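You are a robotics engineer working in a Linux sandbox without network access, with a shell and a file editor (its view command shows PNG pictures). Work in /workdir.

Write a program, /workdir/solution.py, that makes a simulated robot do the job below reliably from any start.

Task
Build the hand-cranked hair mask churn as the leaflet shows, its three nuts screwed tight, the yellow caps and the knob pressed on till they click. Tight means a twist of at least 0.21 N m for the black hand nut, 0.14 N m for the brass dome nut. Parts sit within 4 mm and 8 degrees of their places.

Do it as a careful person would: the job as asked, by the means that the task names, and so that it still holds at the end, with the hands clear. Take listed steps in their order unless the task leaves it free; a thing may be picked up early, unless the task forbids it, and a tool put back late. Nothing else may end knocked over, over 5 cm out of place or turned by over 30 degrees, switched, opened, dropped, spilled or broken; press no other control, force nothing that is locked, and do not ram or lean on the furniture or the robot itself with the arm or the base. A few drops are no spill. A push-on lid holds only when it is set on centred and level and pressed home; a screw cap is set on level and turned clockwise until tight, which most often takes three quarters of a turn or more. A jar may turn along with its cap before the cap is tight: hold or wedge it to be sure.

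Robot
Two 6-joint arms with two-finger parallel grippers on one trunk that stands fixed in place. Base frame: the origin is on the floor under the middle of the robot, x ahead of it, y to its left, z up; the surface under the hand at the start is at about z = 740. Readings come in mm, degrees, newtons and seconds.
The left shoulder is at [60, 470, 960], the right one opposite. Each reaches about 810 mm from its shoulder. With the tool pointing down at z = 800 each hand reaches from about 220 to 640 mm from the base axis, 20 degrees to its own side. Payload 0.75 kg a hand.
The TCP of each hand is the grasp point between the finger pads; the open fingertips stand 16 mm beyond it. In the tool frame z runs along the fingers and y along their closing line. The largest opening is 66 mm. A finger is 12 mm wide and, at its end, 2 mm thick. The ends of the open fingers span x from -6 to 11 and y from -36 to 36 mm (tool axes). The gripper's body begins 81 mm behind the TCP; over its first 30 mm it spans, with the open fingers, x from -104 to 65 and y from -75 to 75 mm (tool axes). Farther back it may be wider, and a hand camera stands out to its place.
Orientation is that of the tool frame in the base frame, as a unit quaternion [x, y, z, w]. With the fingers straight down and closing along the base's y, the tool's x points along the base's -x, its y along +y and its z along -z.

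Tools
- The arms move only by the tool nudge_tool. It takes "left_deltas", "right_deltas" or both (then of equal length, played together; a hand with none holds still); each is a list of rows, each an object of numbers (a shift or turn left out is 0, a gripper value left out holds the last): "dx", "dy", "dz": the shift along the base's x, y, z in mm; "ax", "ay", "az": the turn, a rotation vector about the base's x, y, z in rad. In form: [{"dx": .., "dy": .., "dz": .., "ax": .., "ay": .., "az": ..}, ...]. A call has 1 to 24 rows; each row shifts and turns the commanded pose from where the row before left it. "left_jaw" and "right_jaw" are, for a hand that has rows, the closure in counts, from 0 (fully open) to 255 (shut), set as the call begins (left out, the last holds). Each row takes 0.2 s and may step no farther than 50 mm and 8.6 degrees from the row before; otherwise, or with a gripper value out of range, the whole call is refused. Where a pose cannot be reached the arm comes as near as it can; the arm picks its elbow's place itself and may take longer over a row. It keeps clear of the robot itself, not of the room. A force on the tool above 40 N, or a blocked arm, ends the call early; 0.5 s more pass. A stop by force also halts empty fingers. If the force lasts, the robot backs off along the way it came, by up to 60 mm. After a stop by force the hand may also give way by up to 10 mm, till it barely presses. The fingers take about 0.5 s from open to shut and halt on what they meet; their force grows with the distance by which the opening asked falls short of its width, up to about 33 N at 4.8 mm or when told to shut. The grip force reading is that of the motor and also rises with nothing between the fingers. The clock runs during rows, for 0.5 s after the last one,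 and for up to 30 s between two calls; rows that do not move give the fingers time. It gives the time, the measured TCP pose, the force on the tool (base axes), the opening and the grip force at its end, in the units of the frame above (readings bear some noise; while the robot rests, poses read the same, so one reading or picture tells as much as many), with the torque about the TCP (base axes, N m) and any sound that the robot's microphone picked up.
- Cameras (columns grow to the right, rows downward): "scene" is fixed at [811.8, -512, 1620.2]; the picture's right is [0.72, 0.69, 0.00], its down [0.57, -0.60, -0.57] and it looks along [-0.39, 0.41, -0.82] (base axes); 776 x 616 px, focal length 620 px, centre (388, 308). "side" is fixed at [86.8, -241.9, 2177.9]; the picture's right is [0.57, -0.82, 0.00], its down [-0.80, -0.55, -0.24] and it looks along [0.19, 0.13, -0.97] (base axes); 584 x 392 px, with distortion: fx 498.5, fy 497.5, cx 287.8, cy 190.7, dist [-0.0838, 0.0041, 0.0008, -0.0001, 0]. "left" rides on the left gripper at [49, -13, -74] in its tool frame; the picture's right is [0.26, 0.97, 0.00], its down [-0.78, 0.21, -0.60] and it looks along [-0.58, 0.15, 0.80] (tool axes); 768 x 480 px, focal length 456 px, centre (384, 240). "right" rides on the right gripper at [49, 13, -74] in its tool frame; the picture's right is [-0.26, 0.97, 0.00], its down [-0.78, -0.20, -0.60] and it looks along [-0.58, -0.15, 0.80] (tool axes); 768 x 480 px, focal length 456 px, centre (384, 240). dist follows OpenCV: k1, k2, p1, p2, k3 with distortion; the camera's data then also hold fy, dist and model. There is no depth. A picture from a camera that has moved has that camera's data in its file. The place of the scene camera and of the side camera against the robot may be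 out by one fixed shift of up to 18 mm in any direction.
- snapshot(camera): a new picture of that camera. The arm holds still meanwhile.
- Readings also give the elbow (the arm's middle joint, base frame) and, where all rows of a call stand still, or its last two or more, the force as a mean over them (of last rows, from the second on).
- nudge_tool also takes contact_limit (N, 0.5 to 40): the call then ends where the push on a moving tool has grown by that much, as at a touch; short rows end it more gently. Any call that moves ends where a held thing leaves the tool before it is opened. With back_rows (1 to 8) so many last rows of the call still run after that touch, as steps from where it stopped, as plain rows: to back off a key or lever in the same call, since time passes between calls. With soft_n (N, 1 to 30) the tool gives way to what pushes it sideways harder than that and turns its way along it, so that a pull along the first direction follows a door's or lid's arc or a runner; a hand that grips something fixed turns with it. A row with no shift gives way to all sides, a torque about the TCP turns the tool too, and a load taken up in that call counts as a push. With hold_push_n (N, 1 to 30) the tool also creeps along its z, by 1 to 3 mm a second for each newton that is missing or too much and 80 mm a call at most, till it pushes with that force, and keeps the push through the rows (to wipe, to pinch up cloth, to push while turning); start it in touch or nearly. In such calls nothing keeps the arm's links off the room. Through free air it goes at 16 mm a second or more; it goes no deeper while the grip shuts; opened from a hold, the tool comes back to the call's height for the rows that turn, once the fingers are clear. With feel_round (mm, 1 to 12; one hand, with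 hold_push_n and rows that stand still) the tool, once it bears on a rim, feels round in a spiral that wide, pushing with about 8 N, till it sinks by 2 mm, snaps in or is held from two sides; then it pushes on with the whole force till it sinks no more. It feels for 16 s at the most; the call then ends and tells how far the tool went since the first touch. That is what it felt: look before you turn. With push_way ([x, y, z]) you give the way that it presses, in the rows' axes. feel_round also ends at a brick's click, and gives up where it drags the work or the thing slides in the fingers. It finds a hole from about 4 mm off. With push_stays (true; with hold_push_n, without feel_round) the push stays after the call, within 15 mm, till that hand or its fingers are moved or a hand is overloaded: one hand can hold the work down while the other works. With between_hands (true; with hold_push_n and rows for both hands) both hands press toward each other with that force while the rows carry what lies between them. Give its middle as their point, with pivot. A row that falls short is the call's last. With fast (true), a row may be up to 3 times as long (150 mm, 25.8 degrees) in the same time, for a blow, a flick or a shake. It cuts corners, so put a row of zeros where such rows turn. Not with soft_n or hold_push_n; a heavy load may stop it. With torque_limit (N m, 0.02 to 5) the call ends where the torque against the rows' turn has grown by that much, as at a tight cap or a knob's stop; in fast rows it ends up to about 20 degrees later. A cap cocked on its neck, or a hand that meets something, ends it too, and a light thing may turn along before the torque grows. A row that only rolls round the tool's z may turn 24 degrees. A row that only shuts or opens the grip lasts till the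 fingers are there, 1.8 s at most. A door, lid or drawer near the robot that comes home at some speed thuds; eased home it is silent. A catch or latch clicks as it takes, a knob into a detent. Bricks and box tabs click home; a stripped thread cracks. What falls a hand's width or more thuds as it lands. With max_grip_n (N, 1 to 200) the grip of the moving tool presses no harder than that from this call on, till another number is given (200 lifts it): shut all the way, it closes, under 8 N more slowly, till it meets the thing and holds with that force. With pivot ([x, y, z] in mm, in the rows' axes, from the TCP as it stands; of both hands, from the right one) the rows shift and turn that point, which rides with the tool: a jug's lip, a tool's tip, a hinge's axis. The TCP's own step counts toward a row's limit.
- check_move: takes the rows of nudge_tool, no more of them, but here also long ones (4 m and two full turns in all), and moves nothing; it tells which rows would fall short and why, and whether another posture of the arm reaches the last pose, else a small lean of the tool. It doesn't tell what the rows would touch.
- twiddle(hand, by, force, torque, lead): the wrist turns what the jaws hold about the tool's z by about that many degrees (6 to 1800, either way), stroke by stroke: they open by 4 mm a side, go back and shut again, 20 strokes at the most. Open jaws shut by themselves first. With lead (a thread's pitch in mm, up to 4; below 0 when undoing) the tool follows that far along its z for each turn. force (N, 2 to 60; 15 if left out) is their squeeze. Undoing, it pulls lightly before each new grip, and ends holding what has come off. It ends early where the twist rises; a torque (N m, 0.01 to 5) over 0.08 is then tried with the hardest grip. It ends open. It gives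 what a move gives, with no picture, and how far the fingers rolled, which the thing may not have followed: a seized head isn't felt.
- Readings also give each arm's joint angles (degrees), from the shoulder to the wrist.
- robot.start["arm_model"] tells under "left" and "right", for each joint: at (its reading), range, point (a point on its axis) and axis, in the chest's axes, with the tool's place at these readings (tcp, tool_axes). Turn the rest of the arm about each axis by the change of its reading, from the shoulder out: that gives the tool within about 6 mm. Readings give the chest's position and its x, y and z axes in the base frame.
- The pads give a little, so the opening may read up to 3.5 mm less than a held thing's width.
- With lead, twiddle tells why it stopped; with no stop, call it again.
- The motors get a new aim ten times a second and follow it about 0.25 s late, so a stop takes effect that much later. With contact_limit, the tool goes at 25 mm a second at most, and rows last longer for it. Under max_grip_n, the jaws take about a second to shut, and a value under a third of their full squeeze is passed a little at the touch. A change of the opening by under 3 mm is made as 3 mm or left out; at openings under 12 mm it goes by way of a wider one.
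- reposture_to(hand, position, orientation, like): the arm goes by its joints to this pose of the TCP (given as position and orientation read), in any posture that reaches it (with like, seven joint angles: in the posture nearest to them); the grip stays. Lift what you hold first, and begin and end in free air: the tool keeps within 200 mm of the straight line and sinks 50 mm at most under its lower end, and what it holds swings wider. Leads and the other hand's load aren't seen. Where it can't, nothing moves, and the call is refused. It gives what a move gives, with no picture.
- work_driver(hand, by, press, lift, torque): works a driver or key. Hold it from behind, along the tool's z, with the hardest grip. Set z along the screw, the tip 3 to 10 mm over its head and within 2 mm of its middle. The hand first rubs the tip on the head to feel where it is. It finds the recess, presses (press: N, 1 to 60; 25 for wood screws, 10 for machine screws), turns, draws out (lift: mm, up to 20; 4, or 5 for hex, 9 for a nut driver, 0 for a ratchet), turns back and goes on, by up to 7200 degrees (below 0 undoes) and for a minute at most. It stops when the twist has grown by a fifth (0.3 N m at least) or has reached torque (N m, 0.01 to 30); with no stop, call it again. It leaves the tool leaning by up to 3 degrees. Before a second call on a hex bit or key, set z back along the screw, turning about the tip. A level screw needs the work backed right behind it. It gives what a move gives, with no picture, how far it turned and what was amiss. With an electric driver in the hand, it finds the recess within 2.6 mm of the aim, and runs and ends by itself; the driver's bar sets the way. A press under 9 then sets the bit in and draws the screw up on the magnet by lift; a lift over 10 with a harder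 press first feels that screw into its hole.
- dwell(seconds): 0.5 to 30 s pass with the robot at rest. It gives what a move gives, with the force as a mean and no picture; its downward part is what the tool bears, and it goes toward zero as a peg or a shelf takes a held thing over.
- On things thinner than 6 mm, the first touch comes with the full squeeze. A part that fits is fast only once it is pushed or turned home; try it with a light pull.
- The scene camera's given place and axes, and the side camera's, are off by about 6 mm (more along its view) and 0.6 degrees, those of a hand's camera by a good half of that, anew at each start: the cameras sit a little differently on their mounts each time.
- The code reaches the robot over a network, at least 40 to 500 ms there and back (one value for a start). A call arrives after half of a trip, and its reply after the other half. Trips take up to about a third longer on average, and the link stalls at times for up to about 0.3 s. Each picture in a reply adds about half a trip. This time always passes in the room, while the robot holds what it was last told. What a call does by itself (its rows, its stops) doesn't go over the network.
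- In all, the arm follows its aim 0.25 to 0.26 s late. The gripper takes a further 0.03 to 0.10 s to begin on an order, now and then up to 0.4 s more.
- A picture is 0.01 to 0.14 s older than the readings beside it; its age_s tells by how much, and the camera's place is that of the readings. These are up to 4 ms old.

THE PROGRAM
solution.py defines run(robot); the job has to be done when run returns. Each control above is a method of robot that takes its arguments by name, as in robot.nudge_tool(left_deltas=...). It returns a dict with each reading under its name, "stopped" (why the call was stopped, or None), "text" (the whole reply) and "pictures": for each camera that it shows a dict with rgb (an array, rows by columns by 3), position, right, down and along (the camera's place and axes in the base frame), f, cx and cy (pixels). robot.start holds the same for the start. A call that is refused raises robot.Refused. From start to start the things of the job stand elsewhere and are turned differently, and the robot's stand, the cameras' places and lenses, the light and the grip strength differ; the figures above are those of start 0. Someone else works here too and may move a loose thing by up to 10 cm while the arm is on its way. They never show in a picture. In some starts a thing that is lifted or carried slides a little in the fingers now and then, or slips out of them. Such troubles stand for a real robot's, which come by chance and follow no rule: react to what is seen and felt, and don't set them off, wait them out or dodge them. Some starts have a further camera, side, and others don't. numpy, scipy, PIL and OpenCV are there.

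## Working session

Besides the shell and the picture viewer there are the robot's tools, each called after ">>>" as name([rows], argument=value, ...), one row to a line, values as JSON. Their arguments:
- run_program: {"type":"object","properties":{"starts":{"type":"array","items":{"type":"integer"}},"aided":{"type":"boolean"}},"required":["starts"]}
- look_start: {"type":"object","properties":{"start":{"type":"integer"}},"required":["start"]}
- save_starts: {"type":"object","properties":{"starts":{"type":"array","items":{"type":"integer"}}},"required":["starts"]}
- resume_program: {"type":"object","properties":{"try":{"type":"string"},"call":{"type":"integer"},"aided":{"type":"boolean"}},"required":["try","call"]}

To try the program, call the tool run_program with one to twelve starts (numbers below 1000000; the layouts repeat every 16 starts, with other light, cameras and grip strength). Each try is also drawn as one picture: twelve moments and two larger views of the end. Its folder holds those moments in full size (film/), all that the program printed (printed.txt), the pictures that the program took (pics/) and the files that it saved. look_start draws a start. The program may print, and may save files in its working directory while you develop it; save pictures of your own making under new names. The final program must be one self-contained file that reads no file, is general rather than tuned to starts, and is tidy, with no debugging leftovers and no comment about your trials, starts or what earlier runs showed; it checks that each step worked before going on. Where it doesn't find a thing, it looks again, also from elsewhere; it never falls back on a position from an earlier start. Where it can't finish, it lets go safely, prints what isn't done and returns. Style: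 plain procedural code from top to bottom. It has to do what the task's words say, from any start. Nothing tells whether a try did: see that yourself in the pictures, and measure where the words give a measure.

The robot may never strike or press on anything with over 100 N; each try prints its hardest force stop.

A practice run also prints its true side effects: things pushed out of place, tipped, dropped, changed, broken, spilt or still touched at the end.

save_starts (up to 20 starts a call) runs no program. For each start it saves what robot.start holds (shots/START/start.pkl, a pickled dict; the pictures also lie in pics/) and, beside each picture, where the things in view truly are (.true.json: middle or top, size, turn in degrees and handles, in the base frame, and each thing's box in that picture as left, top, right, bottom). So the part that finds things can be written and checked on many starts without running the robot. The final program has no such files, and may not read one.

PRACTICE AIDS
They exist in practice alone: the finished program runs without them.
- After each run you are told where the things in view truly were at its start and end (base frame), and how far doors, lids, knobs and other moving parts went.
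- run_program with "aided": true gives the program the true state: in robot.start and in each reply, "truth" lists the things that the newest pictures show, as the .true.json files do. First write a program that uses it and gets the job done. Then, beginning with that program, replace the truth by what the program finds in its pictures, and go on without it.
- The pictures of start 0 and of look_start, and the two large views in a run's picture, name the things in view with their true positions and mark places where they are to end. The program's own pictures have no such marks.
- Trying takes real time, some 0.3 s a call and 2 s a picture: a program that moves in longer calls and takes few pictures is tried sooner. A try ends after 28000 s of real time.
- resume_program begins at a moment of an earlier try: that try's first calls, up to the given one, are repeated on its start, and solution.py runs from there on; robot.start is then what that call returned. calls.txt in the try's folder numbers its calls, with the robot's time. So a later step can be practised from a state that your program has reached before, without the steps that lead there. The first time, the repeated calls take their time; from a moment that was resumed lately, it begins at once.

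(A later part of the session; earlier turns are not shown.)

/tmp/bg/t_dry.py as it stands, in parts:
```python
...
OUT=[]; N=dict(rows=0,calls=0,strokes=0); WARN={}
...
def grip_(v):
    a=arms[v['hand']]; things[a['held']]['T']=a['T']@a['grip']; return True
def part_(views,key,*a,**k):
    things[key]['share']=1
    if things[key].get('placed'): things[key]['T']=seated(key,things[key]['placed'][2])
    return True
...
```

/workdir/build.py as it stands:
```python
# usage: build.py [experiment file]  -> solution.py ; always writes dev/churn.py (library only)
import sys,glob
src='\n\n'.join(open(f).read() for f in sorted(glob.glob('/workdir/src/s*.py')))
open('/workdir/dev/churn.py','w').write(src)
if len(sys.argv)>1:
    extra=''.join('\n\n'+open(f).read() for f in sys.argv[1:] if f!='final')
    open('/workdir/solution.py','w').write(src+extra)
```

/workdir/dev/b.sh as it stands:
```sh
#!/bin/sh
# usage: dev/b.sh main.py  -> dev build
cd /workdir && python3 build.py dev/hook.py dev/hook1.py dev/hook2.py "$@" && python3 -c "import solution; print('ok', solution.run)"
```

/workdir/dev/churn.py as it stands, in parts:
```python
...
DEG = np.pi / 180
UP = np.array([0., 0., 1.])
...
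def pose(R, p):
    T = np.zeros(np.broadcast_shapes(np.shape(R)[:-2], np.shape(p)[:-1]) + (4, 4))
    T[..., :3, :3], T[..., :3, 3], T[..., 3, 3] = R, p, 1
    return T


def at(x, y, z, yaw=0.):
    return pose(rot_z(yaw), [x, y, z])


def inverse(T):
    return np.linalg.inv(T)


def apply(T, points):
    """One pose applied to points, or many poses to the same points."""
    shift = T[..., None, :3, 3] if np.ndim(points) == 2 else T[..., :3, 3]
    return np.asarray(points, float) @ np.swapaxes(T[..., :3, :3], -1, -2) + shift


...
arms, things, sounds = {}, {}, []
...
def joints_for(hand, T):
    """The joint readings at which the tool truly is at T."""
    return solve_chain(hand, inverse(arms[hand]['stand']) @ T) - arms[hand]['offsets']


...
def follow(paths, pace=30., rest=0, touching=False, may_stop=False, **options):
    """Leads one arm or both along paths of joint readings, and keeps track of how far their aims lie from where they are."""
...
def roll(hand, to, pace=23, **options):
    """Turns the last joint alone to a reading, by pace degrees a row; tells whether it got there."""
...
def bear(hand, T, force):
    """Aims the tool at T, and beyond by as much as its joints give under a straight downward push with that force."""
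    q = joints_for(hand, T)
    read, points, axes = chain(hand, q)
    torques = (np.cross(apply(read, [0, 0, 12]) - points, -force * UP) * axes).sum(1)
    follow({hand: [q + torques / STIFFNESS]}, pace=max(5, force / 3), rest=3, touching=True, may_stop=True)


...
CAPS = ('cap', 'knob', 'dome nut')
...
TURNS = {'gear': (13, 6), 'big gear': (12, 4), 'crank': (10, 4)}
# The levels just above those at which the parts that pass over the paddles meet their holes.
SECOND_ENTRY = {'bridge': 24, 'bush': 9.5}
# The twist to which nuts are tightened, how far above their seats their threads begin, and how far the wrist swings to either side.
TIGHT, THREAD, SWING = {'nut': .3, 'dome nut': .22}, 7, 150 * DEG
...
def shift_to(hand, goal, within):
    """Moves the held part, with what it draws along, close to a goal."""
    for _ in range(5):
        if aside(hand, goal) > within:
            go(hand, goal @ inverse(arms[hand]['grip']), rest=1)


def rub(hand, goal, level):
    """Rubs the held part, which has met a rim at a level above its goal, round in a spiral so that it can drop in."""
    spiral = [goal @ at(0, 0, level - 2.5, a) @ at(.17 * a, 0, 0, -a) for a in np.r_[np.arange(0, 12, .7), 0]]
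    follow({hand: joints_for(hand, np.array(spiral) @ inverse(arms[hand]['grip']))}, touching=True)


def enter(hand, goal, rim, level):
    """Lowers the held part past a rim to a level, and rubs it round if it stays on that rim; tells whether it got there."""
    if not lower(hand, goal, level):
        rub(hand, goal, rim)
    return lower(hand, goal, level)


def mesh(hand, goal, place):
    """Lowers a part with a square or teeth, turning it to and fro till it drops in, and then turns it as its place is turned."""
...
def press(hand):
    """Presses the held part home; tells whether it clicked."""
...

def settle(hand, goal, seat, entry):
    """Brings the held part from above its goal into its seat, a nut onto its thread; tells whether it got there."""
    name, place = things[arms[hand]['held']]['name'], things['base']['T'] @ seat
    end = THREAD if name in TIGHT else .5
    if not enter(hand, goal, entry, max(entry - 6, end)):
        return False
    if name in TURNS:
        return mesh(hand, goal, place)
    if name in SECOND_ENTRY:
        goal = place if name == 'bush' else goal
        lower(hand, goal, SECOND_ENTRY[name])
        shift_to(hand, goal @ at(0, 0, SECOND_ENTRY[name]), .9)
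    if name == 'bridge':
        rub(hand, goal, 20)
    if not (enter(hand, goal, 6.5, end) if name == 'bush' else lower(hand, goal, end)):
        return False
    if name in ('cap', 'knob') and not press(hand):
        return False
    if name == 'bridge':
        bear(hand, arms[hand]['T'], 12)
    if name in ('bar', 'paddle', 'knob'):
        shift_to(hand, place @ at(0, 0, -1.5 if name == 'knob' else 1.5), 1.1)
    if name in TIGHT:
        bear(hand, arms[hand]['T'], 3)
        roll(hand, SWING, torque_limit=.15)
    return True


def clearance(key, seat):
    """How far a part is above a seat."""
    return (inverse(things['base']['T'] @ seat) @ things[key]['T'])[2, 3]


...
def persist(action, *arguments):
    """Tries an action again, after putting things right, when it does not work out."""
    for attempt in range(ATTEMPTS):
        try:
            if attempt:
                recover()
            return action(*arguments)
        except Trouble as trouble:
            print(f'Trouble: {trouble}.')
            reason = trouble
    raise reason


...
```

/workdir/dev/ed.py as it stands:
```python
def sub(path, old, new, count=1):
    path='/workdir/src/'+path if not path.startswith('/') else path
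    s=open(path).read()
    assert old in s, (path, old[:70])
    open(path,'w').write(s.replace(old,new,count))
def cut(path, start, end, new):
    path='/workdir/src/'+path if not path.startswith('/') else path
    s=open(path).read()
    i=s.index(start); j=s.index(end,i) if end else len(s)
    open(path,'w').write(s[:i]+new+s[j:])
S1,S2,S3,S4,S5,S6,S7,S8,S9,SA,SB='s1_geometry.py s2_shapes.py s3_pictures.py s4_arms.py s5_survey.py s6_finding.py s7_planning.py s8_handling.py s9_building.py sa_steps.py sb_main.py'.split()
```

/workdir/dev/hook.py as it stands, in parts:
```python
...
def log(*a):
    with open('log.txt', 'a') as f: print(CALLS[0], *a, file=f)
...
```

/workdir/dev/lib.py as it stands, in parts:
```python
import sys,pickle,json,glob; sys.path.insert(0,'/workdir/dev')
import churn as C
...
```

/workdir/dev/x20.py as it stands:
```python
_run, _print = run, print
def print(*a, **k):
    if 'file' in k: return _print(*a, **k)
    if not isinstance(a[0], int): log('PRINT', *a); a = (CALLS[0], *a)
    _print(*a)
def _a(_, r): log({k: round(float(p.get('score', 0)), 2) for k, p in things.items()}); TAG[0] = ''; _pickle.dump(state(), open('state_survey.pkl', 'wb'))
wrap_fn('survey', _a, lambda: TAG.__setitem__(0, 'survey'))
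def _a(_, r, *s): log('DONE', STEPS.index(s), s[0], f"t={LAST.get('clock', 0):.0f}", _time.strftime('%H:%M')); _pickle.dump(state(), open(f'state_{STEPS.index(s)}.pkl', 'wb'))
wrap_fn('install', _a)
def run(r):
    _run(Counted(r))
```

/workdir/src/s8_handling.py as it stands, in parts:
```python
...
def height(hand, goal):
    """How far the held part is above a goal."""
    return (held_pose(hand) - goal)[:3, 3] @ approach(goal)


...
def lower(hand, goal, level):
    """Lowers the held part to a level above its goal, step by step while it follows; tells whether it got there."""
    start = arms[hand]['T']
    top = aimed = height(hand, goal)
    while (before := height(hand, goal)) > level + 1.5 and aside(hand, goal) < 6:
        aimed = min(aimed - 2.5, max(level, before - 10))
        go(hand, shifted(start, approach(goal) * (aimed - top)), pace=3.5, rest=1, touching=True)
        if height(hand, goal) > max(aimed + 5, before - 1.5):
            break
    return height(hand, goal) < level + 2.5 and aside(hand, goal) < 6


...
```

```bash
cd /workdir && cat > /tmp/e.py <<'EOF'
import sys; sys.path.insert(0,'/workdir/dev')
from ed import *
sub(S8, '''        if height(hand, goal) > max(aimed + 5, before - 1.5):
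            break''', '''        if height(hand, goal) > max(aimed + (5 if arms[hand]['force'][2] > 4 else 9), before - 1.5):
            break''')
cut(SA, 'def rub(', 'def enter(', '''def rub(hand, goal, rim):
    """Lowers the held part past the level of a rim while the waist and the wrist, which stick least, lead it round in circles."""
    t = np.linspace(0, 1, 24)[:, None]
    line = pose(goal[:3, :3], apply(goal, UP * ((1 - t) * max(height(hand, goal), rim) + t * (rim - 4))))
    circles = np.sqrt(4 * t * (1 - t)) * np.cos(t * [25, 0, 0, 0, 25, 17] - [0, 0, 0, 0, np.pi / 2, 0]) * [.2, 0, 0, 0, .5, .5] * DEG
    follow({hand: joints_for(hand, line @ inverse(arms[hand]['grip'])) + circles}, touching=True)


''')
cut(SA, 'def settle(', 'def clearance(', '''def seat_bridge(hand, goal):
    """Brings the bridge, which is over the paddles, onto both studs and presses it down, since it jams there when tilted."""
    lower(hand, goal, 25)
    rub(hand, goal, 20)
    lower(hand, goal, .5)
    if height(hand, goal) < 8:
        bear(hand, arms[hand]['T'], 24)
    return height(hand, goal) < 2


def settle(hand, goal, seat, entry):
    """Brings the held part from above its goal into its seat, a nut onto its thread; tells whether it got there."""
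    name, place = things[arms[hand]['held']]['name'], things['base']['T'] @ seat
    end = THREAD if name in TIGHT else .5
    if not enter(hand, goal, entry, max(entry - 6, end)):
        return False
    if name in TURNS:
        return mesh(hand, goal, place)
    if name == 'bridge':
        return seat_bridge(hand, goal)
    if name == 'bush':
        lower(hand, place, 9.5)
        shift_to(hand, place @ at(0, 0, 9.5), .9)
        return enter(hand, place, 6.5, end)
    if not lower(hand, goal, end) or name in ('cap', 'knob') and not press(hand):
        return False
    if name in ('bar', 'paddle', 'knob'):
        shift_to(hand, place @ at(0, 0, -1.5 if name == 'knob' else 1.5), 1.1)
    if name in TIGHT:
        bear(hand, arms[hand]['T'], 3)
        roll(hand, SWING, torque_limit=.15)
    return True


''')
sub(SA, '''# The levels just above those at which the parts that pass over the paddles meet their holes.
SECOND_ENTRY = {'bridge': 24, 'bush': 9.5}
''', '')
sub(SB, '''        except Trouble as trouble:
            print(f'Trouble: {trouble}.')
            reason = trouble''', '''        except Exception as trouble:
            print(f'Trouble: {trouble}.')
            reason = trouble''')
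sub(SB, '''    except Trouble as trouble:
        print(f'Giving up''', '''    except Exception as trouble:
        print(f'Giving up''')
sub(SB, '''        except Trouble as trouble:
            print(f'Trouble: {trouble}.')
    if not left''', '''        except Exception as trouble:
            print(f'Trouble: {trouble}.')
    if not left''')
sub('/workdir/dev/x20.py', '''    if not isinstance(a[0], int): log('PRINT', *a)''', '''    import sys, traceback
    if sys.exc_info()[0] not in (None, Trouble): log('PRINT BUG', traceback.format_exc()); _print('BUG', traceback.format_exc())
    if not isinstance(a[0], int): log('PRINT', *a)''')
EOF
python3 /tmp/e.py; cat dev/t_dry.py; cat dev/lib.py; sed -n 1,400p src/s6_finding.py
```

```text
# whole flow with a perfect mock robot and perfect sight: reports planning dead ends, reach and hand collisions
from lib import *
import time, traceback
OUT=[]; N=dict(rows=0,calls=0,strokes=0); WARN={}
def warn(text,value):
    key=(text,traceback.extract_stack()[-3].name+'<'+'<'.join(f.name for f in traceback.extract_stack()[-4:-7:-1])); WARN[key]=min(WARN.get(key,1e9),value)
def setq(h,q): arms[h].update(q=np.array(q),T=tool_at(h,q))
def follow_(paths,pace=30.,rest=0,touching=False,may_stop=False,jaw=None,**o):
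    N['calls']+=1
    for h,path in paths.items():
        rows,_=rows_along(h,path,pace); N['rows']+=len(rows)+rest
        if jaw is not None: arms[h]['width']=jaw
        qs=np.vstack([np.linspace(a,b,int(np.abs(b-a).max()/DEG/2)+2) for a,b in zip([arms[h]['q'],*path],path)]); T=np.array([tool_at(h,q) for q in qs])
        if len(paths)==1:
            H=heights(apart(arms[h]['held'])); r=headroom(H,T,BODY).min()
            if r<3: warn('body',r)
            r=headroom(H,T,np.vstack(finger_corners(CLAW,arms[h]['width']))).min()
            if r<-1 and not arms[h]['held']: warn('claw',r)
            o=arms[other(h)]; d=norm(T[:,None,:3,3]-T[:,None,:3,2]*np.array([0,80,160])[:,None]-apply(o['T'],[0,0,-80])).min()
            if d<130: warn('hands',d)
        if qs[:,2].min()<12.5*DEG: warn('reach',qs[:,2].min()/DEG)
        if qs[:,4].min()<8*DEG: warn('wrist',qs[:,4].min()/DEG)
        if np.abs(qs[:,3]).max()>130*DEG or np.abs(qs[:,5]).max()>175*DEG: warn('roll',-np.abs(qs[:,[3,5]]).max()/DEG)
        setq(h,path[-1])
    return True
def nearest(h):
    p=apply(arms[h]['T'],[0,0,10]); return min((q for k,q in things.items() if k!='mat'),key=lambda q:norm(apply(q['T'],q['skin'])-p).min()-3*(q['name']=='base'))
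def set_jaw_(h,w,**o): N['calls']+=1; arms[h]['width']=w if w else WIDTH[0]
def send_(rows,jaw=None,**o):
    for h in rows: arms[h]['width']=28 if any(norm(middle(things[k])-arms[h]['T'][:3,3])<25 for k in ('nut','nut 2')) else 7
    return True
def roll_(h,to,pace=23,torque_limit=None):
    q=arms[h]['q'].copy(); q[5]=to; setq(h,q)
    if torque_limit in (.12,.1): N['strokes']+=1; return N['strokes']%2
    return torque_limit in (None,.15)
def grip_(v):
    a=arms[v['hand']]; things[a['held']]['T']=a['T']@a['grip']; return True
def part_(views,key,*a,**k):
    things[key]['share']=1
    if things[key].get('placed'): things[key]['T']=seated(key,things[key]['placed'][2])
    return True
WIDTH=[0]; _pick=pick; _slide=slide_base
def pick_(key,hand,grasp):
    WIDTH[0]=HOLDS[things[key]['name']][0][4]-1; OUT.append(f"{key[:3]}:{hand[0].upper()}{np.degrees(np.arctan2(-grasp[2,0],-grasp[2,2])):.0f}"); _pick(key,hand,grasp)
def slide_(goal): OUT.append(f"[{goal[0,3]:.0f},{goal[1,3]:.0f},{np.degrees(heading(goal)):.0f}]"); _slide(goal)
C.follow,C.set_jaw,C.send,C.roll,C.check_grip,C.check_part,C.pick,C.slide_base=follow_,set_jaw_,send_,roll_,grip_,part_,pick_,slide_
C.look=lambda h:dict(hand=h); C.check_churn=lambda *a,**k:True; C.press=lambda h:True; C.refined=lambda *a:dict(share=0); C.bear=lambda *a:0
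C.search=lambda key,near:things[key].update(lost=False)
def pr(s):
    OUT.append("!!"+s+"@"+"<".join(f.name for f in traceback.extract_tb(sys.exc_info()[2])[:0:-1]))
    if os.environ.get("STOP"): pickle.dump((dict(things),{h:dict(a) for h,a in arms.items()},LASTARGS),open(f"/tmp/stop_{i}.pkl","wb")); raise KeyboardInterrupt
C.print=pr
C.wrong_way_round=lambda *a:0
LASTARGS={}
def keep(name):
    f=getattr(C,name)
    def g(*a,**k): LASTARGS[name]=a; return f(*a,**k)
    setattr(C,name,g)
keep("vantage"); keep("clearest_way")
def shake(seed):
    rng=np.random.default_rng(seed); notes=[]
    for k,p in list(things.items()):
        if k in('mat','base','bridge') or rng.random()>.3: continue
        for _ in range(200):
            tilt=rng.choice(p['rests']) if rng.random()<.5 else (90 if k=='knob' else 0)
            if tilt==54: tilt=0
            R=rot_z(rng.uniform(0,6.3))@rot_y(tilt*DEG)@rot_z(45*DEG*(tilt==90)); xy=middle(p)[:2]+rng.uniform(-70,70,2)
            q=settled(p,R,xy); W=apply(q['T'],q['skin']); H=grown(heights(apart(k)),8)
            if on_table(W).all() and (H[cells(W)]<=MAT+1).all() and np.ptp(floor(W))==0: things[k]=q; notes.append(f'{k}/{tilt}'); break
    return notes
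for i in sys.argv[1:]:
    r=surveys()[int(i)%16]; load_found(r); notes=shake(int(i)) if int(i)>=16 else []; things['base']['seat']=np.eye(4); OUT.clear(); WARN.clear(); N.update(rows=0,calls=0); t0=time.time(); failed_grips.clear()
    for h in SIDE: arms[h].update(force=np.zeros(3),held=None,width=66); setq(h,joints_for(h,PARK[h]))
    try:
        persist(centre_base)
        for s in STEPS:
            persist(install,*s)
            for (a,b),v in WARN.items(): OUT.append(f'<<{a} {v:.0f} {b}>>')
            WARN.clear()
        free_hands()
    except (Trouble,KeyboardInterrupt) as t: OUT.append("GAVE UP")
    print(i,start_of(r)%16,notes,round(time.time()-t0),N,' '.join(OUT),flush=True)
import sys,pickle,json,glob; sys.path.insert(0,'/workdir/dev')
import churn as C
from churn import *
from PIL import Image
np.set_printoptions(linewidth=200,suppress=True,precision=2)
def reset():
    for h in SIDE: arms[h]=dict(mount=MOUNT[h],slack=np.zeros(6),held=None,width=66); set_errors(h,np.zeros(12))
reset()
def looks(run):
    """records of a run made with hook.py, each with its picture"""
    d=glob.glob(f'/workdir/runs/{run}*')[0] if not run.startswith('/') else run
    L=pickle.load(open(d+'/looks.pkl','rb')); fs=sorted((f for f in glob.glob(d+'/pics/*.png') if f.endswith(('left.png','right.png')) and not f.split('/')[-1].startswith('000_')),key=lambda f:int(f.split('/')[-1].split('_')[0]))
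    for l,f in zip(L,fs[len(fs)-len(L):]): l['file']=f
    return L
def old(run):
    out=[]
    for s in pickle.load(open(f'/workdir/runs/{run}/shots.pkl','rb')):
        h=s['cam']; p=s['pic']; u,_,vt=np.linalg.svd(np.transpose([p['right'],p['down'],p['along']]))
        out.append(dict(hand=h,read=solve_chain(h,pose(u@vt,p['position'])@inverse(MOUNT[h])),width=s['r'][h+'_width'],tag=s['tag'],rgb=p['rgb']))
    return out
def view_of(l,logged=False):
    h=l['hand']; a=arms[h]
    if logged: set_errors(h,l['errors']); a['mount']=l['mount']
    a['width']=l['width']; a['q']=l['read']; a['T']=tool_at(h,a['q'])
    rgb=l['rgb'] if 'rgb' in l else np.array(Image.open(l['file']).convert('RGB'))
    v=make_view(h,dict(rgb=rgb,f=455.9,cx=384,cy=240)); v['rgb']=rgb; v['tag']=l['tag']; return v
def draw(v,items,gain=.7,scale=1,crop=None,dot=True):
    im=((v['rgb']/255.)**gain*255).astype(np.uint8); im=cv2.resize(im,None,fx=scale,fy=scale,interpolation=cv2.INTER_CUBIC); pts=[]
    for part in items:
        uv=outline(v,part,items)['uv']; pts.append(uv)
        for u in uv: cv2.circle(im,tuple(np.round(((u+.5)*scale-.5)*8).astype(int)),4,(255,0,255),-1,cv2.LINE_AA,3)
    if crop:
        uv=pts[0] if len(pts[0]) else np.array([[384,240.]]); c=((uv.min(0)+uv.max(0))/2*scale).astype(int); im=np.pad(im,((crop,crop),(crop,crop),(0,0)))[c[1]+crop//2:c[1]+crop//2+crop,c[0]+crop//2:c[0]+crop//2+crop]
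    return np.ascontiguousarray(im)
def grid(ims,cols,out='/tmp/a.png'):
    ims=list(ims); ims+=[ims[0]*0]*(-len(ims)%cols); Image.fromarray(np.vstack([np.hstack(ims[i:i+cols]) for i in range(0,len(ims),cols)])).save(out)
def truth(start): return json.load(open(f'/workdir/shots/{start%16}/pics/000_scene.true.json'))['things']
def dims_step(build,par,obs,free,reach=1.5,prior=.7,eps=.1,par0=None,spread=(3,3,3,.05,.05,.05)):
    """one Gauss-Newton step on dimensions; obs: list of [view, T, others]; each view's pose is free"""
    keys=list(free); sh=kind('x','',build(par)); alt=[kind('x','',build({**par,k:par[k]+eps})) for k in keys]; H=np.eye(len(keys))/prior**2; g=np.zeros(len(keys)); qs=[]
    if par0: g-=np.array([par[k]-par0[k] for k in keys])/prior**2
    for o in obs:
        v,T=o[0],o[1]; others=o[2] if len(o)>2 else ()
        m,q,n,_=fit([v],[dict(sh,T=T)],T[:3,3],spread,others,reaches=(reach,reach)); o[1]=T=m@T; qs.append(q)
        L=outline(v,dict(sh,T=T),others)
        if len(L['uv'])<20: continue
        d,s=seek(v,L,reach); A=sensitivity(v,L,T[:3,3]); B=[]
        for a in alt:
            M=outline(v,dict(a,T=T),others); D=norm(L['points'][:,None]-M['points'][None])+5*(L['solid'][:,None]!=M['solid'][None])+2*(1-L['n']@M['n'].T); j=D.argmin(1); ok=D[np.arange(len(j)),j]<1.2
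            b=((M['uv'][j]-L['uv'])*unit(L['n']+M['n'][j])).sum(1)/eps; B.append(np.where(ok,b,0))
        B=np.array(B).T; w=s*(1+L['contour'])/(1+(d/(.5*reach))**2)**2/(2*reach**2)
        Haa=A.T@(A*w[:,None])+np.diag(np.array(spread,float)**-2); Hab=A.T@(B*w[:,None]); K=np.linalg.solve(Haa,Hab)
        H+=B.T@(B*w[:,None])-Hab.T@K; g+=B.T@(w*d)-K.T@(A.T@(w*d))
    x=np.linalg.solve(H,g); sd=np.sqrt(np.diag(np.linalg.inv(H)))
    for k,a in zip(keys,x): par[k]=round(float(par[k]+np.clip(a,-.6,.6)),3)
    return np.array(qs),dict(zip(keys,sd.round(2)))

import os
NAME={'churn base':'base','enamel pot':'pot','pivot bar':'bar','wire paddle':'paddle','black sleeve':'sleeve','brass bush':'bush','small gear':'gear','green bridge':'bridge','steel collar':'collar','big gear':'big gear','crank arm':'crank','yellow shaft cap':'cap'}
def surveys(): return sorted(glob.glob('/workdir/runs/012_*')+glob.glob('/workdir/runs/013_*'),key=lambda r:int(r.split('start')[1])%16)
def start_of(r): return int(r.split('start')[1])
def true_parts(start,flat=True):
    out=[]
    for t in truth(start):
        k=KINDS[NAME[t['name']]]
        if t['tilt']>0.5 and flat: continue
        R=rot_z((t['yaw']+180*(k['name'] in('base','bridge')))*DEG); c=np.array(t['centre']); p=c-R@k['middle']; p[2]=t['foot_top_z'][0]; out.append(dict(k,T=pose(R,p),tilt=t['tilt'],centre=c))
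    s=[t for t in truth(start) if t['name']=='black sleeve'][0]['centre']
    return [dict(KINDS['mat'],T=at(s[0]+48,s[1]-350,748,np.pi/2),tilt=0)]+out
def load_survey(r,tags=('survey',)):
    reset(); L=[l for l in looks(r) if l['tag'] in tags]; V=[view_of(l) for l in L]
    for h in SIDE: measure_mount(h,[v for v in V if v['hand']==h and v['tag']=='survey'])
    return [view_of(l) for l in L]
def load_found(r,skip=()):
    V=load_survey(r); things.clear()
    for h,c in pickle.load(open(r+'/cal.pkl','rb')).items(): arms[h].update(c); set_errors(h,c['errors'])
    for v in V: aim_view(v)
    for k,(n,T) in pickle.load(open(r+'/found.pkl','rb')).items():
        if n not in skip: things[k]=dict(KINDS[n],T=T)
    return V
def restore(l):
    """the program's state just before a logged look was used; gives the view"""
    s=l['state']; things.clear(); things.update({k:dict(KINDS[p['name']],**p) for k,p in s['things'].items()})
    for h in SIDE: arms[h]=dict(s['arms'][h])
    rgb=np.array(Image.open(l['file']).convert('RGB')); v=make_view(l['hand'],dict(rgb=rgb,f=455.9,cx=384,cy=240)); v['rgb']=rgb; v['call']=l['call']
    a=arms[l['hand']]
    if a['held']: things[a['held']]['T']=a['T']@a['grip']
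    return v
def view_at(run,call): return restore([l for l in looks(run) if l['call']==call][0])
# ---------------------------------------------------------------- finding the parts

# A colour is log(red / green), log(green / blue) and log(brightness / the picture's median), each with its spread.
COLOURS = dict(mat=((0, .23, 0), (.06, .07, .6)), green=((-.29, .33, -.3), (.1, .09, .6)), blue=((-.3, -.27, -.3), (.16, .17, .7)),
               red=((1.15, .26, -.7), (.35, .2, .8)), yellow=((.31, 1.4, -.2), (.1, .3, .6)), brass=((.35, 1.2, -.5), (.12, .35, .7)),
               brown=((.55, .6, -.6), (.13, .17, .6)), black=((.05, .15, -1.1), (.09, .15, .35)),
               white=((.09, .17, .4), (.04, .05, .3)), cream=((.11, .23, 0), (.04, .08, .6)), steel=((.07, .22, 0), (.1, .12, .8)))
CAPS = ('cap', 'knob', 'dome nut')
CELL = 4.
GRID = np.stack(np.meshgrid(np.arange(200, 760, CELL), np.arange(-700, 640, CELL), indexing='ij'), -1)


def coloured(view, colour):
    """How well each pixel has a colour; steel has to show edges that cross as well."""
    if colour not in view:
        logs = np.log(view['image'] + 6)
        grey = logs.mean(2)
        tint = np.dstack([logs[..., :2] - logs[..., 1:] - arms[view['hand']]['cast'], grey - np.median(grey[view['free']])])
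        mean, spread = np.float32(COLOURS[colour])
        likeness = np.exp(-.5 * (((tint - mean) / spread) ** 2).sum(2))
        if colour == 'steel':
            corners = cv2.cornerMinEigenVal(cv2.GaussianBlur(grey, (0, 0), 1), 13)
            likeness = np.minimum(2.5 * cv2.GaussianBlur(likeness, (0, 0), 3), 1) * corners / (corners + 6e-4)
        view[colour] = np.float16(likeness)
    return np.float32(view[colour])


def measure_cast(hand, views):
    """Finds a camera's colour cast from the mat."""
    logs = np.log(np.vstack([view['image'][view['free']][::50] for view in views]) + 6)
    tints, cast = logs[:, :2] - logs[:, 1:] - COLOURS['mat'][0][:2], np.zeros(2)
    for width in (.1, .07, .05, .04):
        cast = np.median(tints[norm(tints - cast) < width], 0)
    arms[hand]['cast'] = np.float32(cast)


def floor(points):
    """The height of the mat or the table under some points."""
    if 'mat' not in things:
        return np.full(np.shape(points)[:-1], MAT)
    mat = things['mat']
    inside = np.abs((points[..., :2] - mat['T'][:2, 3]) @ mat['T'][:2, :2]) < mat['skin'][:, :2].max(0) - .7
    return np.where(inside.all(-1), MAT, TABLE)


def on_table(points):
    """Which points lie on the part of the table that is round the mat and in front of the leaflet."""
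    x, y = np.moveaxis(points[..., :2] - things['mat']['T'][:2, 3], -1, 0)
    return (x > -210) & (x < np.where(np.abs(y) < 290, 180, 230)) & (y > -600) & (y < 520)


def settled(part, R, xy):
    """A part with its middle over xy, turned by R and lowered onto what lies beneath."""
    T = pose(R, np.r_[xy[:2], 0] - R @ part['middle'])
    skin = apply(T, part['skin'])
    lift = (floor(skin) - skin[:, 2]).max() + {'bridge': 8, 'mat': -8}.get(part['name'], 0)
    return dict(part, T=shifted(T, UP * lift))


def attitudes(part):
    """The ways in which a part can rest on level ground."""
    found = []
    for tilt in part['rests']:
        period = 360 / part['teeth'] if 'teeth' in part else part['period'] if tilt in (0, 180) else 360
        count = int(period * DEG * min(part['size'], 150) / 5) + 1
        found += [rot_z(k * period * DEG / count) @ rot_y(tilt * DEG) @ rot_z(45 * DEG * (tilt == 90)) for k in range(count)]
    return found


def slopes(part, xy):
    """The tilts that the mat's edge may give a part near xy."""
    found = [np.eye(3)]
    if 'mat' in things and part['size'] < 60:
        mat = things['mat']
        local = (xy - mat['T'][:2, 3]) @ mat['T'][:2, :2]
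        beyond = np.abs(local) - mat['skin'][:, :2].max(0)
        axis = np.argmax(beyond)
        if abs(beyond[axis]) < part['size']:
            along = np.cross(UP, mat['T'][:3, axis] * np.sign(local[axis]))
            found += [turn(along * share * min(8 / part['size'], .6)) for share in (.6, 1.1)]
    return found


def uncovered(view, parts):
    """The pixels of a view that neither the fingers nor some parts cover."""
    free = np.uint8(view['free'])
    for part in parts:
        for s in part['solids']:
            if 'outline' in s and part['name'] != 'mat':
                rim = s['outline'].get('corners', s['outline']['p'][::3])
                points = apply(part['T'], np.vstack([np.c_[rim, np.full(len(rim), z)] for z in (s['z0'], s['z1'])]))
                if ((points - view['T'][:3, 3]) @ view['T'][:3, 2]).min() > 10:
                    hull = cv2.convexHull(np.int32(project(view, points)))
                    cv2.polylines(cv2.fillConvexPoly(free, hull, 0), [hull], True, 0, 11)
    return free


def top_view(views, colour, height, others):
    """How well the views agree on a colour at each cell of the grid, at a height above the floor."""
    points = np.dstack([GRID, floor(GRID) + height])
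    total, weights = 0, .05
    for view in views:
        uv = np.float32(project(view, points))
        weight = (300 / norm(points - view['T'][:3, 3])) ** 4 * cv2.remap(uncovered(view, others), uv, None, cv2.INTER_NEAREST)
        total = total + weight * cv2.remap(cv2.blur(coloured(view, colour), (5, 5)), uv, None, cv2.INTER_LINEAR)
        weights = weights + weight
    return np.float32(total / weights)


def stencil(part, R):
    """A filter that answers where a part's footprint stands out from its surroundings."""
    corners = (part['skin'] - part['middle']) @ R.T
    half = int(norm(corners[:, :2]).max() / CELL) + 4
    inside = np.zeros((2 * half + 1,) * 2, np.float32)
    cv2.fillConvexPoly(inside, cv2.convexHull(np.int32(np.round(corners[:, 1::-1] / CELL + half))), 1)
    around = cv2.dilate(inside, np.ones((7, 7))) - inside
    return inside / inside.sum() - .7 * around / around.sum()


def candidates(views, part, others, count, allowed):
    """The likeliest places of a kind of part, each with the attitudes that suit it."""
    height = {'mat': 0, 'base': 16, 'bridge': 16, 'big gear': 12, 'bar': 11, 'paddle': 20, 'crank': 8, 'pot': 10}.get(part['name'], part['height'] * .6)
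    evidence = top_view(views, part['colour'], height, others)
    ways = attitudes(part)
    scores = np.array([cv2.filter2D(evidence, -1, stencil(part, R), borderType=cv2.BORDER_CONSTANT) for R in ways])
    best = scores.max(0) * allowed
    found = []
    while len(found) < count and best.max() > max(.02, .2 * scores.max()):
        i, j = np.unravel_index(best.argmax(), best.shape)
        near = scores[:, max(i - 2, 0):i + 3, max(j - 2, 0):j + 3].max((1, 2))
        margin = .97 if part['size'] > 100 else .6
        found.append((GRID[i, j], [R for R, score in zip(ways, near) if score >= margin * best[i, j]]))
        best[norm(GRID - GRID[i, j]) < max(20, .7 * part['size'])] = 0
    return found


def glide(views, part, others, reach):
    """Shifts a part over the table, by up to reach, to where its outline lies best on edges; gives it with that score."""
    steps = np.arange(-reach, reach + .1, 1.5)
    shifts = np.stack(np.meshgrid(steps, steps, [0.]), -1).reshape(-1, 3)
    total, count = 0, 20
    for view in views:
        line = outline(view, part, others)
        pick = slice(None, None, len(line['uv']) // 120 + 1)
        k = np.round(np.arctan2(line['n'][pick, 1], line['n'][pick, 0]) * 8 / np.pi).astype(int) % 8
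        uv = line['uv'][pick, None] + project(view, middle(part) + shifts) - project(view, middle(part))
        uv = np.clip(uv + .5, 0, np.array(view['free'].shape[::-1]) - 1).astype(int)
        total, count = total + edge_maps(view)[k[:, None], uv[..., 1], uv[..., 0]].sum(0, float), count + len(k)
    return total.max() / count, dict(part, T=shifted(part['T'], shifts[total.argmax()]))


def best_views(views, point, count):
    def rank(view):
        return norm(point - view['T'][:3, 3]) / (.01 + in_picture(view, project(view, point + 15 * np.r_[np.eye(3), -np.eye(3)])).mean() ** 3)
    return [view for view in sorted(views, key=rank)[:count] if in_picture(view, project(view, point[None]))[0]]


def colour_share(views, part, others):
    """How much of a part's outline has the part's colour on its inside."""
    values = [0.]
    for view in views:
        line = outline(view, part, others)
        pick = line['contour'] & ~np.array([s['steel'] for s in part['solids']])[line['solid']]
        uv = (line['uv'] - 2.5 * line['n'] + .5)[pick].astype(int)
        values += list(coloured(view, part['colour'])[uv[:, 1], uv[:, 0]])
    return np.mean(values)


def refined(views, part, others, spread, reaches=(4, 3, 2, 1.5, 1.2)):
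    motion, share, _, _ = fit(views, [part], middle(part), spread, others, reaches=reaches)
    return dict(moved(part, motion), share=share)


def best_tooth(views, part, others):
    """A gear turned by whole teeth so that its square fits the views best."""
    turns = np.arange(0, part['period'], 360 / part['teeth']) * DEG
    fits = [refined(views, dict(part, T=part['T'] @ at(0, 0, 0, a)), others, [1, 1, .3, .01, .01, .03], (1.2,)) for a in turns]
    return max(fits, key=lambda guess: guess['share'])


def hollowness(view, part, others):
    """How clearly a view shows the dark mouth of a hole in the underside of a part; below 0 where it shows a plain face."""
    wall, eye = part['solids'][0], view['T'][:3, 3]
    facing = unit(part['T'][:3, 3] - eye) @ part['T'][:3, 2]
    if facing < .3:
        return 0
    ring, inner = np.c_[circle(1)['p'], np.zeros(24)], wall['holes'][0]['r']
    T = refined([view], part, others, [1.5, 1.5, 1, .01, .01, .01], (3, 2, 1.5))['T']
    points = apply(T, np.vstack([ring * inner * .45, ring * (inner + wall['outline']['r']) / 2]))
    uv = project(view, points)
    if not in_picture(view, uv).all() or any(hidden(o['solids'], *(apply(inverse(o['T']), p) for p in (points, eye))).any() for o in others):
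        return 0
    grey = np.log(view['image'][uv[:, 1].astype(int), uv[:, 0].astype(int)].mean(1) + 6)
    return facing * np.clip(np.median(grey[24:]) - np.median(grey[:24]) - .14, -.14, .4)


def turned_over(part):
    return dict(part, T=part['T'] @ twist(np.array([0, 0, 0, np.pi, 0, 0]), part['middle']))


def wrong_way_round(views, part, others):
    """How much the views speak for a cap-like part having its hole at the other end."""
    if part['name'] not in CAPS:
        return 0
    return sum(hollowness(view, turned_over(part), others) - hollowness(view, part, others) for view in views)


def identify(views, part, xy, ways, others):
    """The pose near xy in which a kind of part fits the views best."""
    many = best_views(views, np.r_[xy, MAT + 10], 8)
    views = many[:6 if part['size'] > 100 else 4]
    if not views:
        return dict(part, score=0)
    tilts = slopes(part, xy)
    guesses = sorted((glide(views[:3], settled(part, tilt @ R, xy), others, {'pot': 36, 'base': 15, 'bridge': 15, 'paddle': 15}.get(part['name'], 9)) for R in ways for tilt in tilts),
                     key=lambda guess: -guess[0])
    give = .12 if len(tilts) > 1 else .01
    spread = [4, 4, .3 + 10 * give, give, give, .1]
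    fits = [refined(views, settled(guess, guess['T'][:3, :3], middle(guess)), others, spread) for _, guess in guesses[:4]]
    best = max(fits, key=lambda guess: guess['share'])
    if 'teeth' in part:
        best = best_tooth(views, best, others)
    score = best['share'] * min(1, colour_share(views, best, others) / .3)
    reversal = wrong_way_round(many, best, others) if score > .4 else 0
    if reversal > 0:
        best = refined(views, turned_over(best), others, spread)
    return dict(best, score=score, unsure=part['name'] in CAPS and abs(reversal) < .3)


def find(views, part, others, count=1, within=True):
    """Up to count parts of a kind that the views show apart from the others, the best first."""
    allowed = within & on_table(GRID)
    for other in others:
        if other['name'] != 'mat':
            corners = cv2.convexHull(np.int32((apply(other['T'], other['skin'])[:, 1::-1] - GRID[0, 0, ::-1]) / CELL + .5))
            allowed = allowed & (cv2.fillConvexPoly(np.zeros(allowed.shape, np.uint8), corners, 1) == 0)
    tries = count + (4 if part['colour'] == 'steel' else 2 if part['size'] < 100 else 1)
    fits = [identify(views, part, xy, ways, others) for xy, ways in candidates(views, part, others, tries, allowed)]
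    found = []
    for guess in sorted(fits, key=lambda guess: -guess['score']):
        if guess['score'] > .1 and all(norm(middle(guess) - middle(other)) > 18 for other in found):
            found.append(guess)
    return found


def find_mat(views):
    """Finds the mat, and with it a first calibration of both arms."""
    places = candidates(views, KINDS['mat'], [], 1, True)
    if not places:
        raise Trouble('the mat is nowhere to be seen')
    xy, ways = places[0]
    mat = settled(KINDS['mat'], ways[len(ways) // 2], xy)
    masks = [cv2.morphologyEx(cv2.blur(coloured(view, 'mat'), (3, 3)), cv2.MORPH_CLOSE, np.ones((41, 41))) for view in views]
    calibrate([dict(view, image=cv2.merge([100 + 100 * mask] * 3)) for view, mask in zip(views, masks)], [mat],
              (50, 40, 30, 25, 20, 16, 12, 9, 7, 5))
    for view in views:
        aim_view(view)
    calibrate(views, [mat], (5, 4, 3))
    return mat


def find_all(views, names):
    """Enters the parts of some kinds in things, the clearest first."""
    for least in (.55, .4):
        wanted = [KINDS[name] for name in names if len(of_kind(name)) < KINDS[name]['count']]
        fits = [guess for part in wanted for guess in find(views, part, list(things.values()), part['count'] - len(of_kind(part['name'])))]
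        for guess in sorted(fits, key=lambda guess: -guess['score']):
            count = len(of_kind(guess['name']))
            if guess['score'] > least and count < guess['count'] and all(norm(middle(guess) - middle(p)) > 18 or p['size'] > 100 for p in things.values()):
                things[guess['name'] + ' 2' * count] = guess


def of_kind(name):
    return [part for part in things.values() if part['name'] == name]
```

```bash
cd /workdir && export OMP_NUM_THREADS=1 && python3 build.py >/dev/null; cd dev && python3 - <<'EOF'
s=open('t_dry.py').read()
s=s.replace("C.wrong_way_round=lambda *a:0","""RNG=np.random.default_rng(int(os.environ.get('FAULT',0)))
def chance(p): return bool(os.environ.get('FAULT')) and RNG.random()<p
C.wrong_way_round=lambda *a:np.float64(-.07)
if os.environ.get('FAULT'):
    _lower=C.lower
    C.lower=lambda h,g,l:(_lower(h,g,l+6) and False) if chance(.25) else _lower(h,g,l)
    C.check_part=lambda *a,**k:np.bool_(not chance(.06) and part_(*a,**k))
    C.check_churn=lambda *a,**k:not chance(.02)
    C.search_churn=lambda:things['base'].update(lost=False)
    C.check_grip=lambda v:np.bool_(grip_(v) and not chance(.03))
    C.press=lambda h:not chance(.3)
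    import atexit
    HIT=set()
    def tracer(f,e,a):
        if f.f_code.co_filename.endswith('churn.py') and f.f_code.co_firstlineno>1000:
            def local(f,e,a): HIT.add(f.f_lineno); return local
            return local
    sys.settrace(tracer); atexit.register(lambda:pickle.dump(HIT,open(f"/tmp/hit_{os.environ['FAULT']}.pkl",'wb')))""")
s=s.replace("""    OUT.append("!!"+s+""","""    if sys.exc_info()[0] is not Trouble: traceback.print_exc()
    OUT.append("!!"+s+""")
s=s.replace("things['base']['seat']=np.eye(4); OUT","things['base']['seat']=np.eye(4); [p.update(unsure=np.bool_(True)) for p in things.values() if p['name'] in CAPS]; OUT")
open('t_dry.py','w').write(s)
EOF
(FAULT=1 timeout 500 python3 t_dry.py 1 > /tmp/d1.txt 2>&1 &) ; timeout 300 python3 t_dry.py 6; sleep 45; cat /tmp/d1.txt
```

```text
6 5 [] 55 {'rows': 4048, 'calls': 562, 'strokes': 6} [462,-24,90] pot:L20 bar:L20 pad:L30 pad:L20 <<claw -7 travel<close_in<pick<pick_>> sle:L5 sle:R10 sle:L10 bri:L35 nut:R5 nut:L-0 nut:R-35 nut:R-0 col:R10 bus:L30 bus:L-30 <<claw -6 line_up<close_in<pick<pick_>> gea:R15 gea:R10 gea:L20 cap:R20 cap:R30 big:R15 [457,72,90] cra:R25 [457,-72,90] dom:R-0 kno:R50
```

```bash
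cd /workdir/dev; export OMP_NUM_THREADS=1; (FAULT=2 timeout 400 python3 t_dry.py 3 > /tmp/d2.txt 2>&1 &) ; sleep 130; cat /tmp/d1.txt /tmp/d2.txt
```

```text
1 1 [] 101 {'rows': 5248, 'calls': 730, 'strokes': 6} [458,-26,90] pot:L15 <<claw -57 line_up<close_in<slide_base<slide_>> bar:L20 pad:L25 pad:L20 sle:L5 sle:R10 sle:L10 [458,74,90] bri:L15 nut:R-0 !!Trouble: the nut is not where it was.@pick<pick_<fetch<put_on<install nut:R5 nut:L-0 [453,14,90] nut:R-0 col:R15 bus:L20 bus:L10 gea:R-35 !!Trouble: the gear 2 is not where it was.@pick<pick_<fetch<put_on<install gea:R25 gea:R10 gea:L15 cap:R25 cap:R50 big:R20 !!Trouble: the big gear is not where it was.@pick<pick_<fetch<put_on<install big:R35 cra:R20 !!Trouble: it is unclear how the crank lies in the fingers.@aim<put_on<install cra:R20 [453,-66,90] dom:R-0 kno:R50
```

```bash
cd /workdir && export OMP_NUM_THREADS=1 && sleep 20; cat /tmp/d2.txt; sh dev/b.sh dev/x20.py
```

```text
3 3 [] 141 {'rows': 7031, 'calls': 932, 'strokes': 6} [516,40,-90] pot:L25 [516,60,-90] bar:L20 pad:L25 pad:L35 sle:L10 sle:L5 sle:R25 [536,-72,-80] bri:L-0 bri:R30 [532,-76,-90] nut:R-0 [524,72,-90] nut:L-0 col:L35 !!Trouble: it is unclear how the collar lies in the fingers.@aim<put_on<install col:L15 bus:L25 bus:L20 gea:R40 gea:R40 cap:R45 !!Trouble: the cap does not go into its place.@put_on<install cap:L30 cap:R40 big:R20 big:L15 cra:R10 cra:L15 !!Trouble: it is unclear how the crank lies in the fingers.@aim<put_on<install cra:L15 [508,-228,-90] dom:R-0 kno:R-100 kno:R45
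ok <function run at 0x7fab662f7a60>
```

>>> run_program(starts=[18,22], aided=true)

```text
start 18: the program ran to its end; ended at 2754 s after 1145 calls; force stops 0; side effects: none; picture: runs/038_start18/film.png
truly, at the start (base frame, mm): churn base middle [493.0, 10.0, 808.0], turned -90.0 degrees; enamel pot middle [564.0, 219.0, 783.0], turned -155.0 degrees; pivot bar middle [603.0, 408.0, 768.0], turned 16.0 degrees; wire paddle middle [341.0, 165.0, 800.0], turned -2.0 degrees; black sleeve middle [408.0, 360.0, 789.0], turned -90.0 degrees; brass bush middle [325.0, 224.0, 755.0], turned -72.0 degrees; small gear middle [483.0, -288.0, 754.0], turned -128.0 degrees; wire paddle middle [341.0, 441.0, 792.0], turned -174.0 degrees; black sleeve middle [343.0, 360.0, 789.0], turned -90.0 degrees; brass bush middle [551.0, 354.0, 755.0], turned 180.0 degrees; small gear middle [625.0, -389.0, 752.0], turned -6.0 degrees; green bridge middle [353.0, 10.0, 791.0], turned -90.0 degrees; steel collar middle [295.0, -34.0, 751.0], turned -144.0 degrees; big gear middle [522.0, -204.0, 770.0], turned -94.0 degrees; crank arm middle [403.0, -195.0, 761.0], turned -90.0 degrees; yellow shaft cap middle [534.0, -417.0, 747.0], turned -21.0 degrees
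truly, at the end (base frame, mm): churn base middle [460.0, -75.0, 808.0], turned -90.0 degrees; enamel pot middle [460.0, -49.0, 801.0], turned 159.0 degrees; pivot bar middle [459.0, -49.0, 790.0], turned -92.0 degrees; wire paddle middle [458.0, -69.0, 834.0], turned -90.0 degrees; black sleeve middle [459.0, 31.0, 807.0], turned -119.0 degrees; brass bush middle [459.0, -29.0, 856.0], turned 25.0 degrees; small gear middle [458.0, -70.0, 870.0], turned 179.0 degrees; wire paddle middle [459.0, -29.0, 834.0], turned 93.0 degrees; brass bush middle [459.0, -70.0, 856.0], turned -146.0 degrees; small gear middle [459.0, -30.0, 870.0], turned 94.0 degrees; green bridge middle [459.0, -74.0, 883.0], turned -90.0 degrees; steel collar middle [460.0, -119.0, 860.0], turned 102.0 degrees; big gear middle [459.0, -118.0, 886.0], turned 91.0 degrees; crank arm middle [439.0, -118.0, 911.0], turned -179.0 degrees; yellow shaft cap middle [458.0, -69.0, 883.0], turned -56.0 degrees; black hand nut middle [460.0, 30.0, 864.0], turned 147.0 degrees
791 Trouble: the gear does not go into its place.
1145 The churn is built.

start 22: the program ran to its end; ended at 571 s after 258 calls; force stops 0; side effects: none; picture: runs/038_start22/film.png
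truly, at the start (base frame, mm): churn base middle [493.0, 10.0, 808.0], turned -90.0 degrees; enamel pot middle [550.0, 232.0, 783.0], turned -90.0 degrees; pivot bar middle [568.0, 378.0, 768.0], turned -75.0 degrees; wire paddle middle [416.0, 174.0, 800.0], turned 15.0 degrees; black sleeve middle [408.0, 360.0, 789.0], turned -90.0 degrees; brass bush middle [317.0, 216.0, 755.0], turned -157.0 degrees; small gear middle [322.0, -425.0, 746.0], turned 100.0 degrees; wire paddle middle [362.0, 497.0, 753.0], turned -7.0 degrees; black sleeve middle [343.0, 360.0, 789.0], turned -90.0 degrees; brass bush middle [444.0, 429.0, 748.0], turned 156.0 degrees; small gear middle [466.0, -363.0, 754.0], turned -5.0 degrees; green bridge middle [353.0, 10.0, 791.0], turned -90.0 degrees; steel collar middle [470.0, -180.0, 752.0], turned -90.0 degrees; big gear middle [558.0, -180.0, 770.0], turned 121.0 degrees; crank arm middle [392.0, -214.0, 761.0], turned 73.0 degrees; yellow shaft cap middle [541.0, -281.0, 755.0], turned -133.0 degrees
truly, at the end (base frame, mm): churn base middle [461.0, -30.0, 808.0], turned -89.0 degrees; enamel pot middle [491.0, 301.0, 783.0], turned -53.0 degrees; pivot bar middle [568.0, 378.0, 768.0], turned -75.0 degrees; wire paddle middle [416.0, 174.0, 800.0], turned 15.0 degrees; black sleeve middle [408.0, 360.0, 789.0], turned -90.0 degrees; brass bush middle [317.0, 216.0, 755.0], turned -157.0 degrees; small gear middle [322.0, -425.0, 746.0], turned 100.0 degrees; wire paddle middle [362.0, 497.0, 753.0], turned -7.0 degrees; black sleeve middle [343.0, 360.0, 789.0], turned -90.0 degrees; brass bush middle [444.0, 429.0, 748.0], turned 156.0 degrees; small gear middle [466.0, -363.0, 754.0], turned -5.0 degrees; green bridge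 middle [353.0, 10.0, 791.0], turned -90.0 degrees; steel collar middle [470.0, -180.0, 752.0], turned -90.0 degrees; big gear middle [558.0, -180.0, 770.0], turned 121.0 degrees; crank arm middle [392.0, -214.0, 761.0], turned 73.0 degrees; yellow shaft cap middle [541.0, -281.0, 755.0], turned -133.0 degrees
85 Trouble: the churn is not where it was.
140 Trouble: the churn is not where it was.
192 Trouble: the churn is not where it was.
243 Trouble: the churn is not where it was.
243 Giving up, since the churn is not where it was. Not built on: pot, bar, paddle, paddle, sleeve, sleeve, bridge, nut, nut, collar, bush, bush, gear, gear, cap, cap, big gear, crank, dome nut, knob.
```

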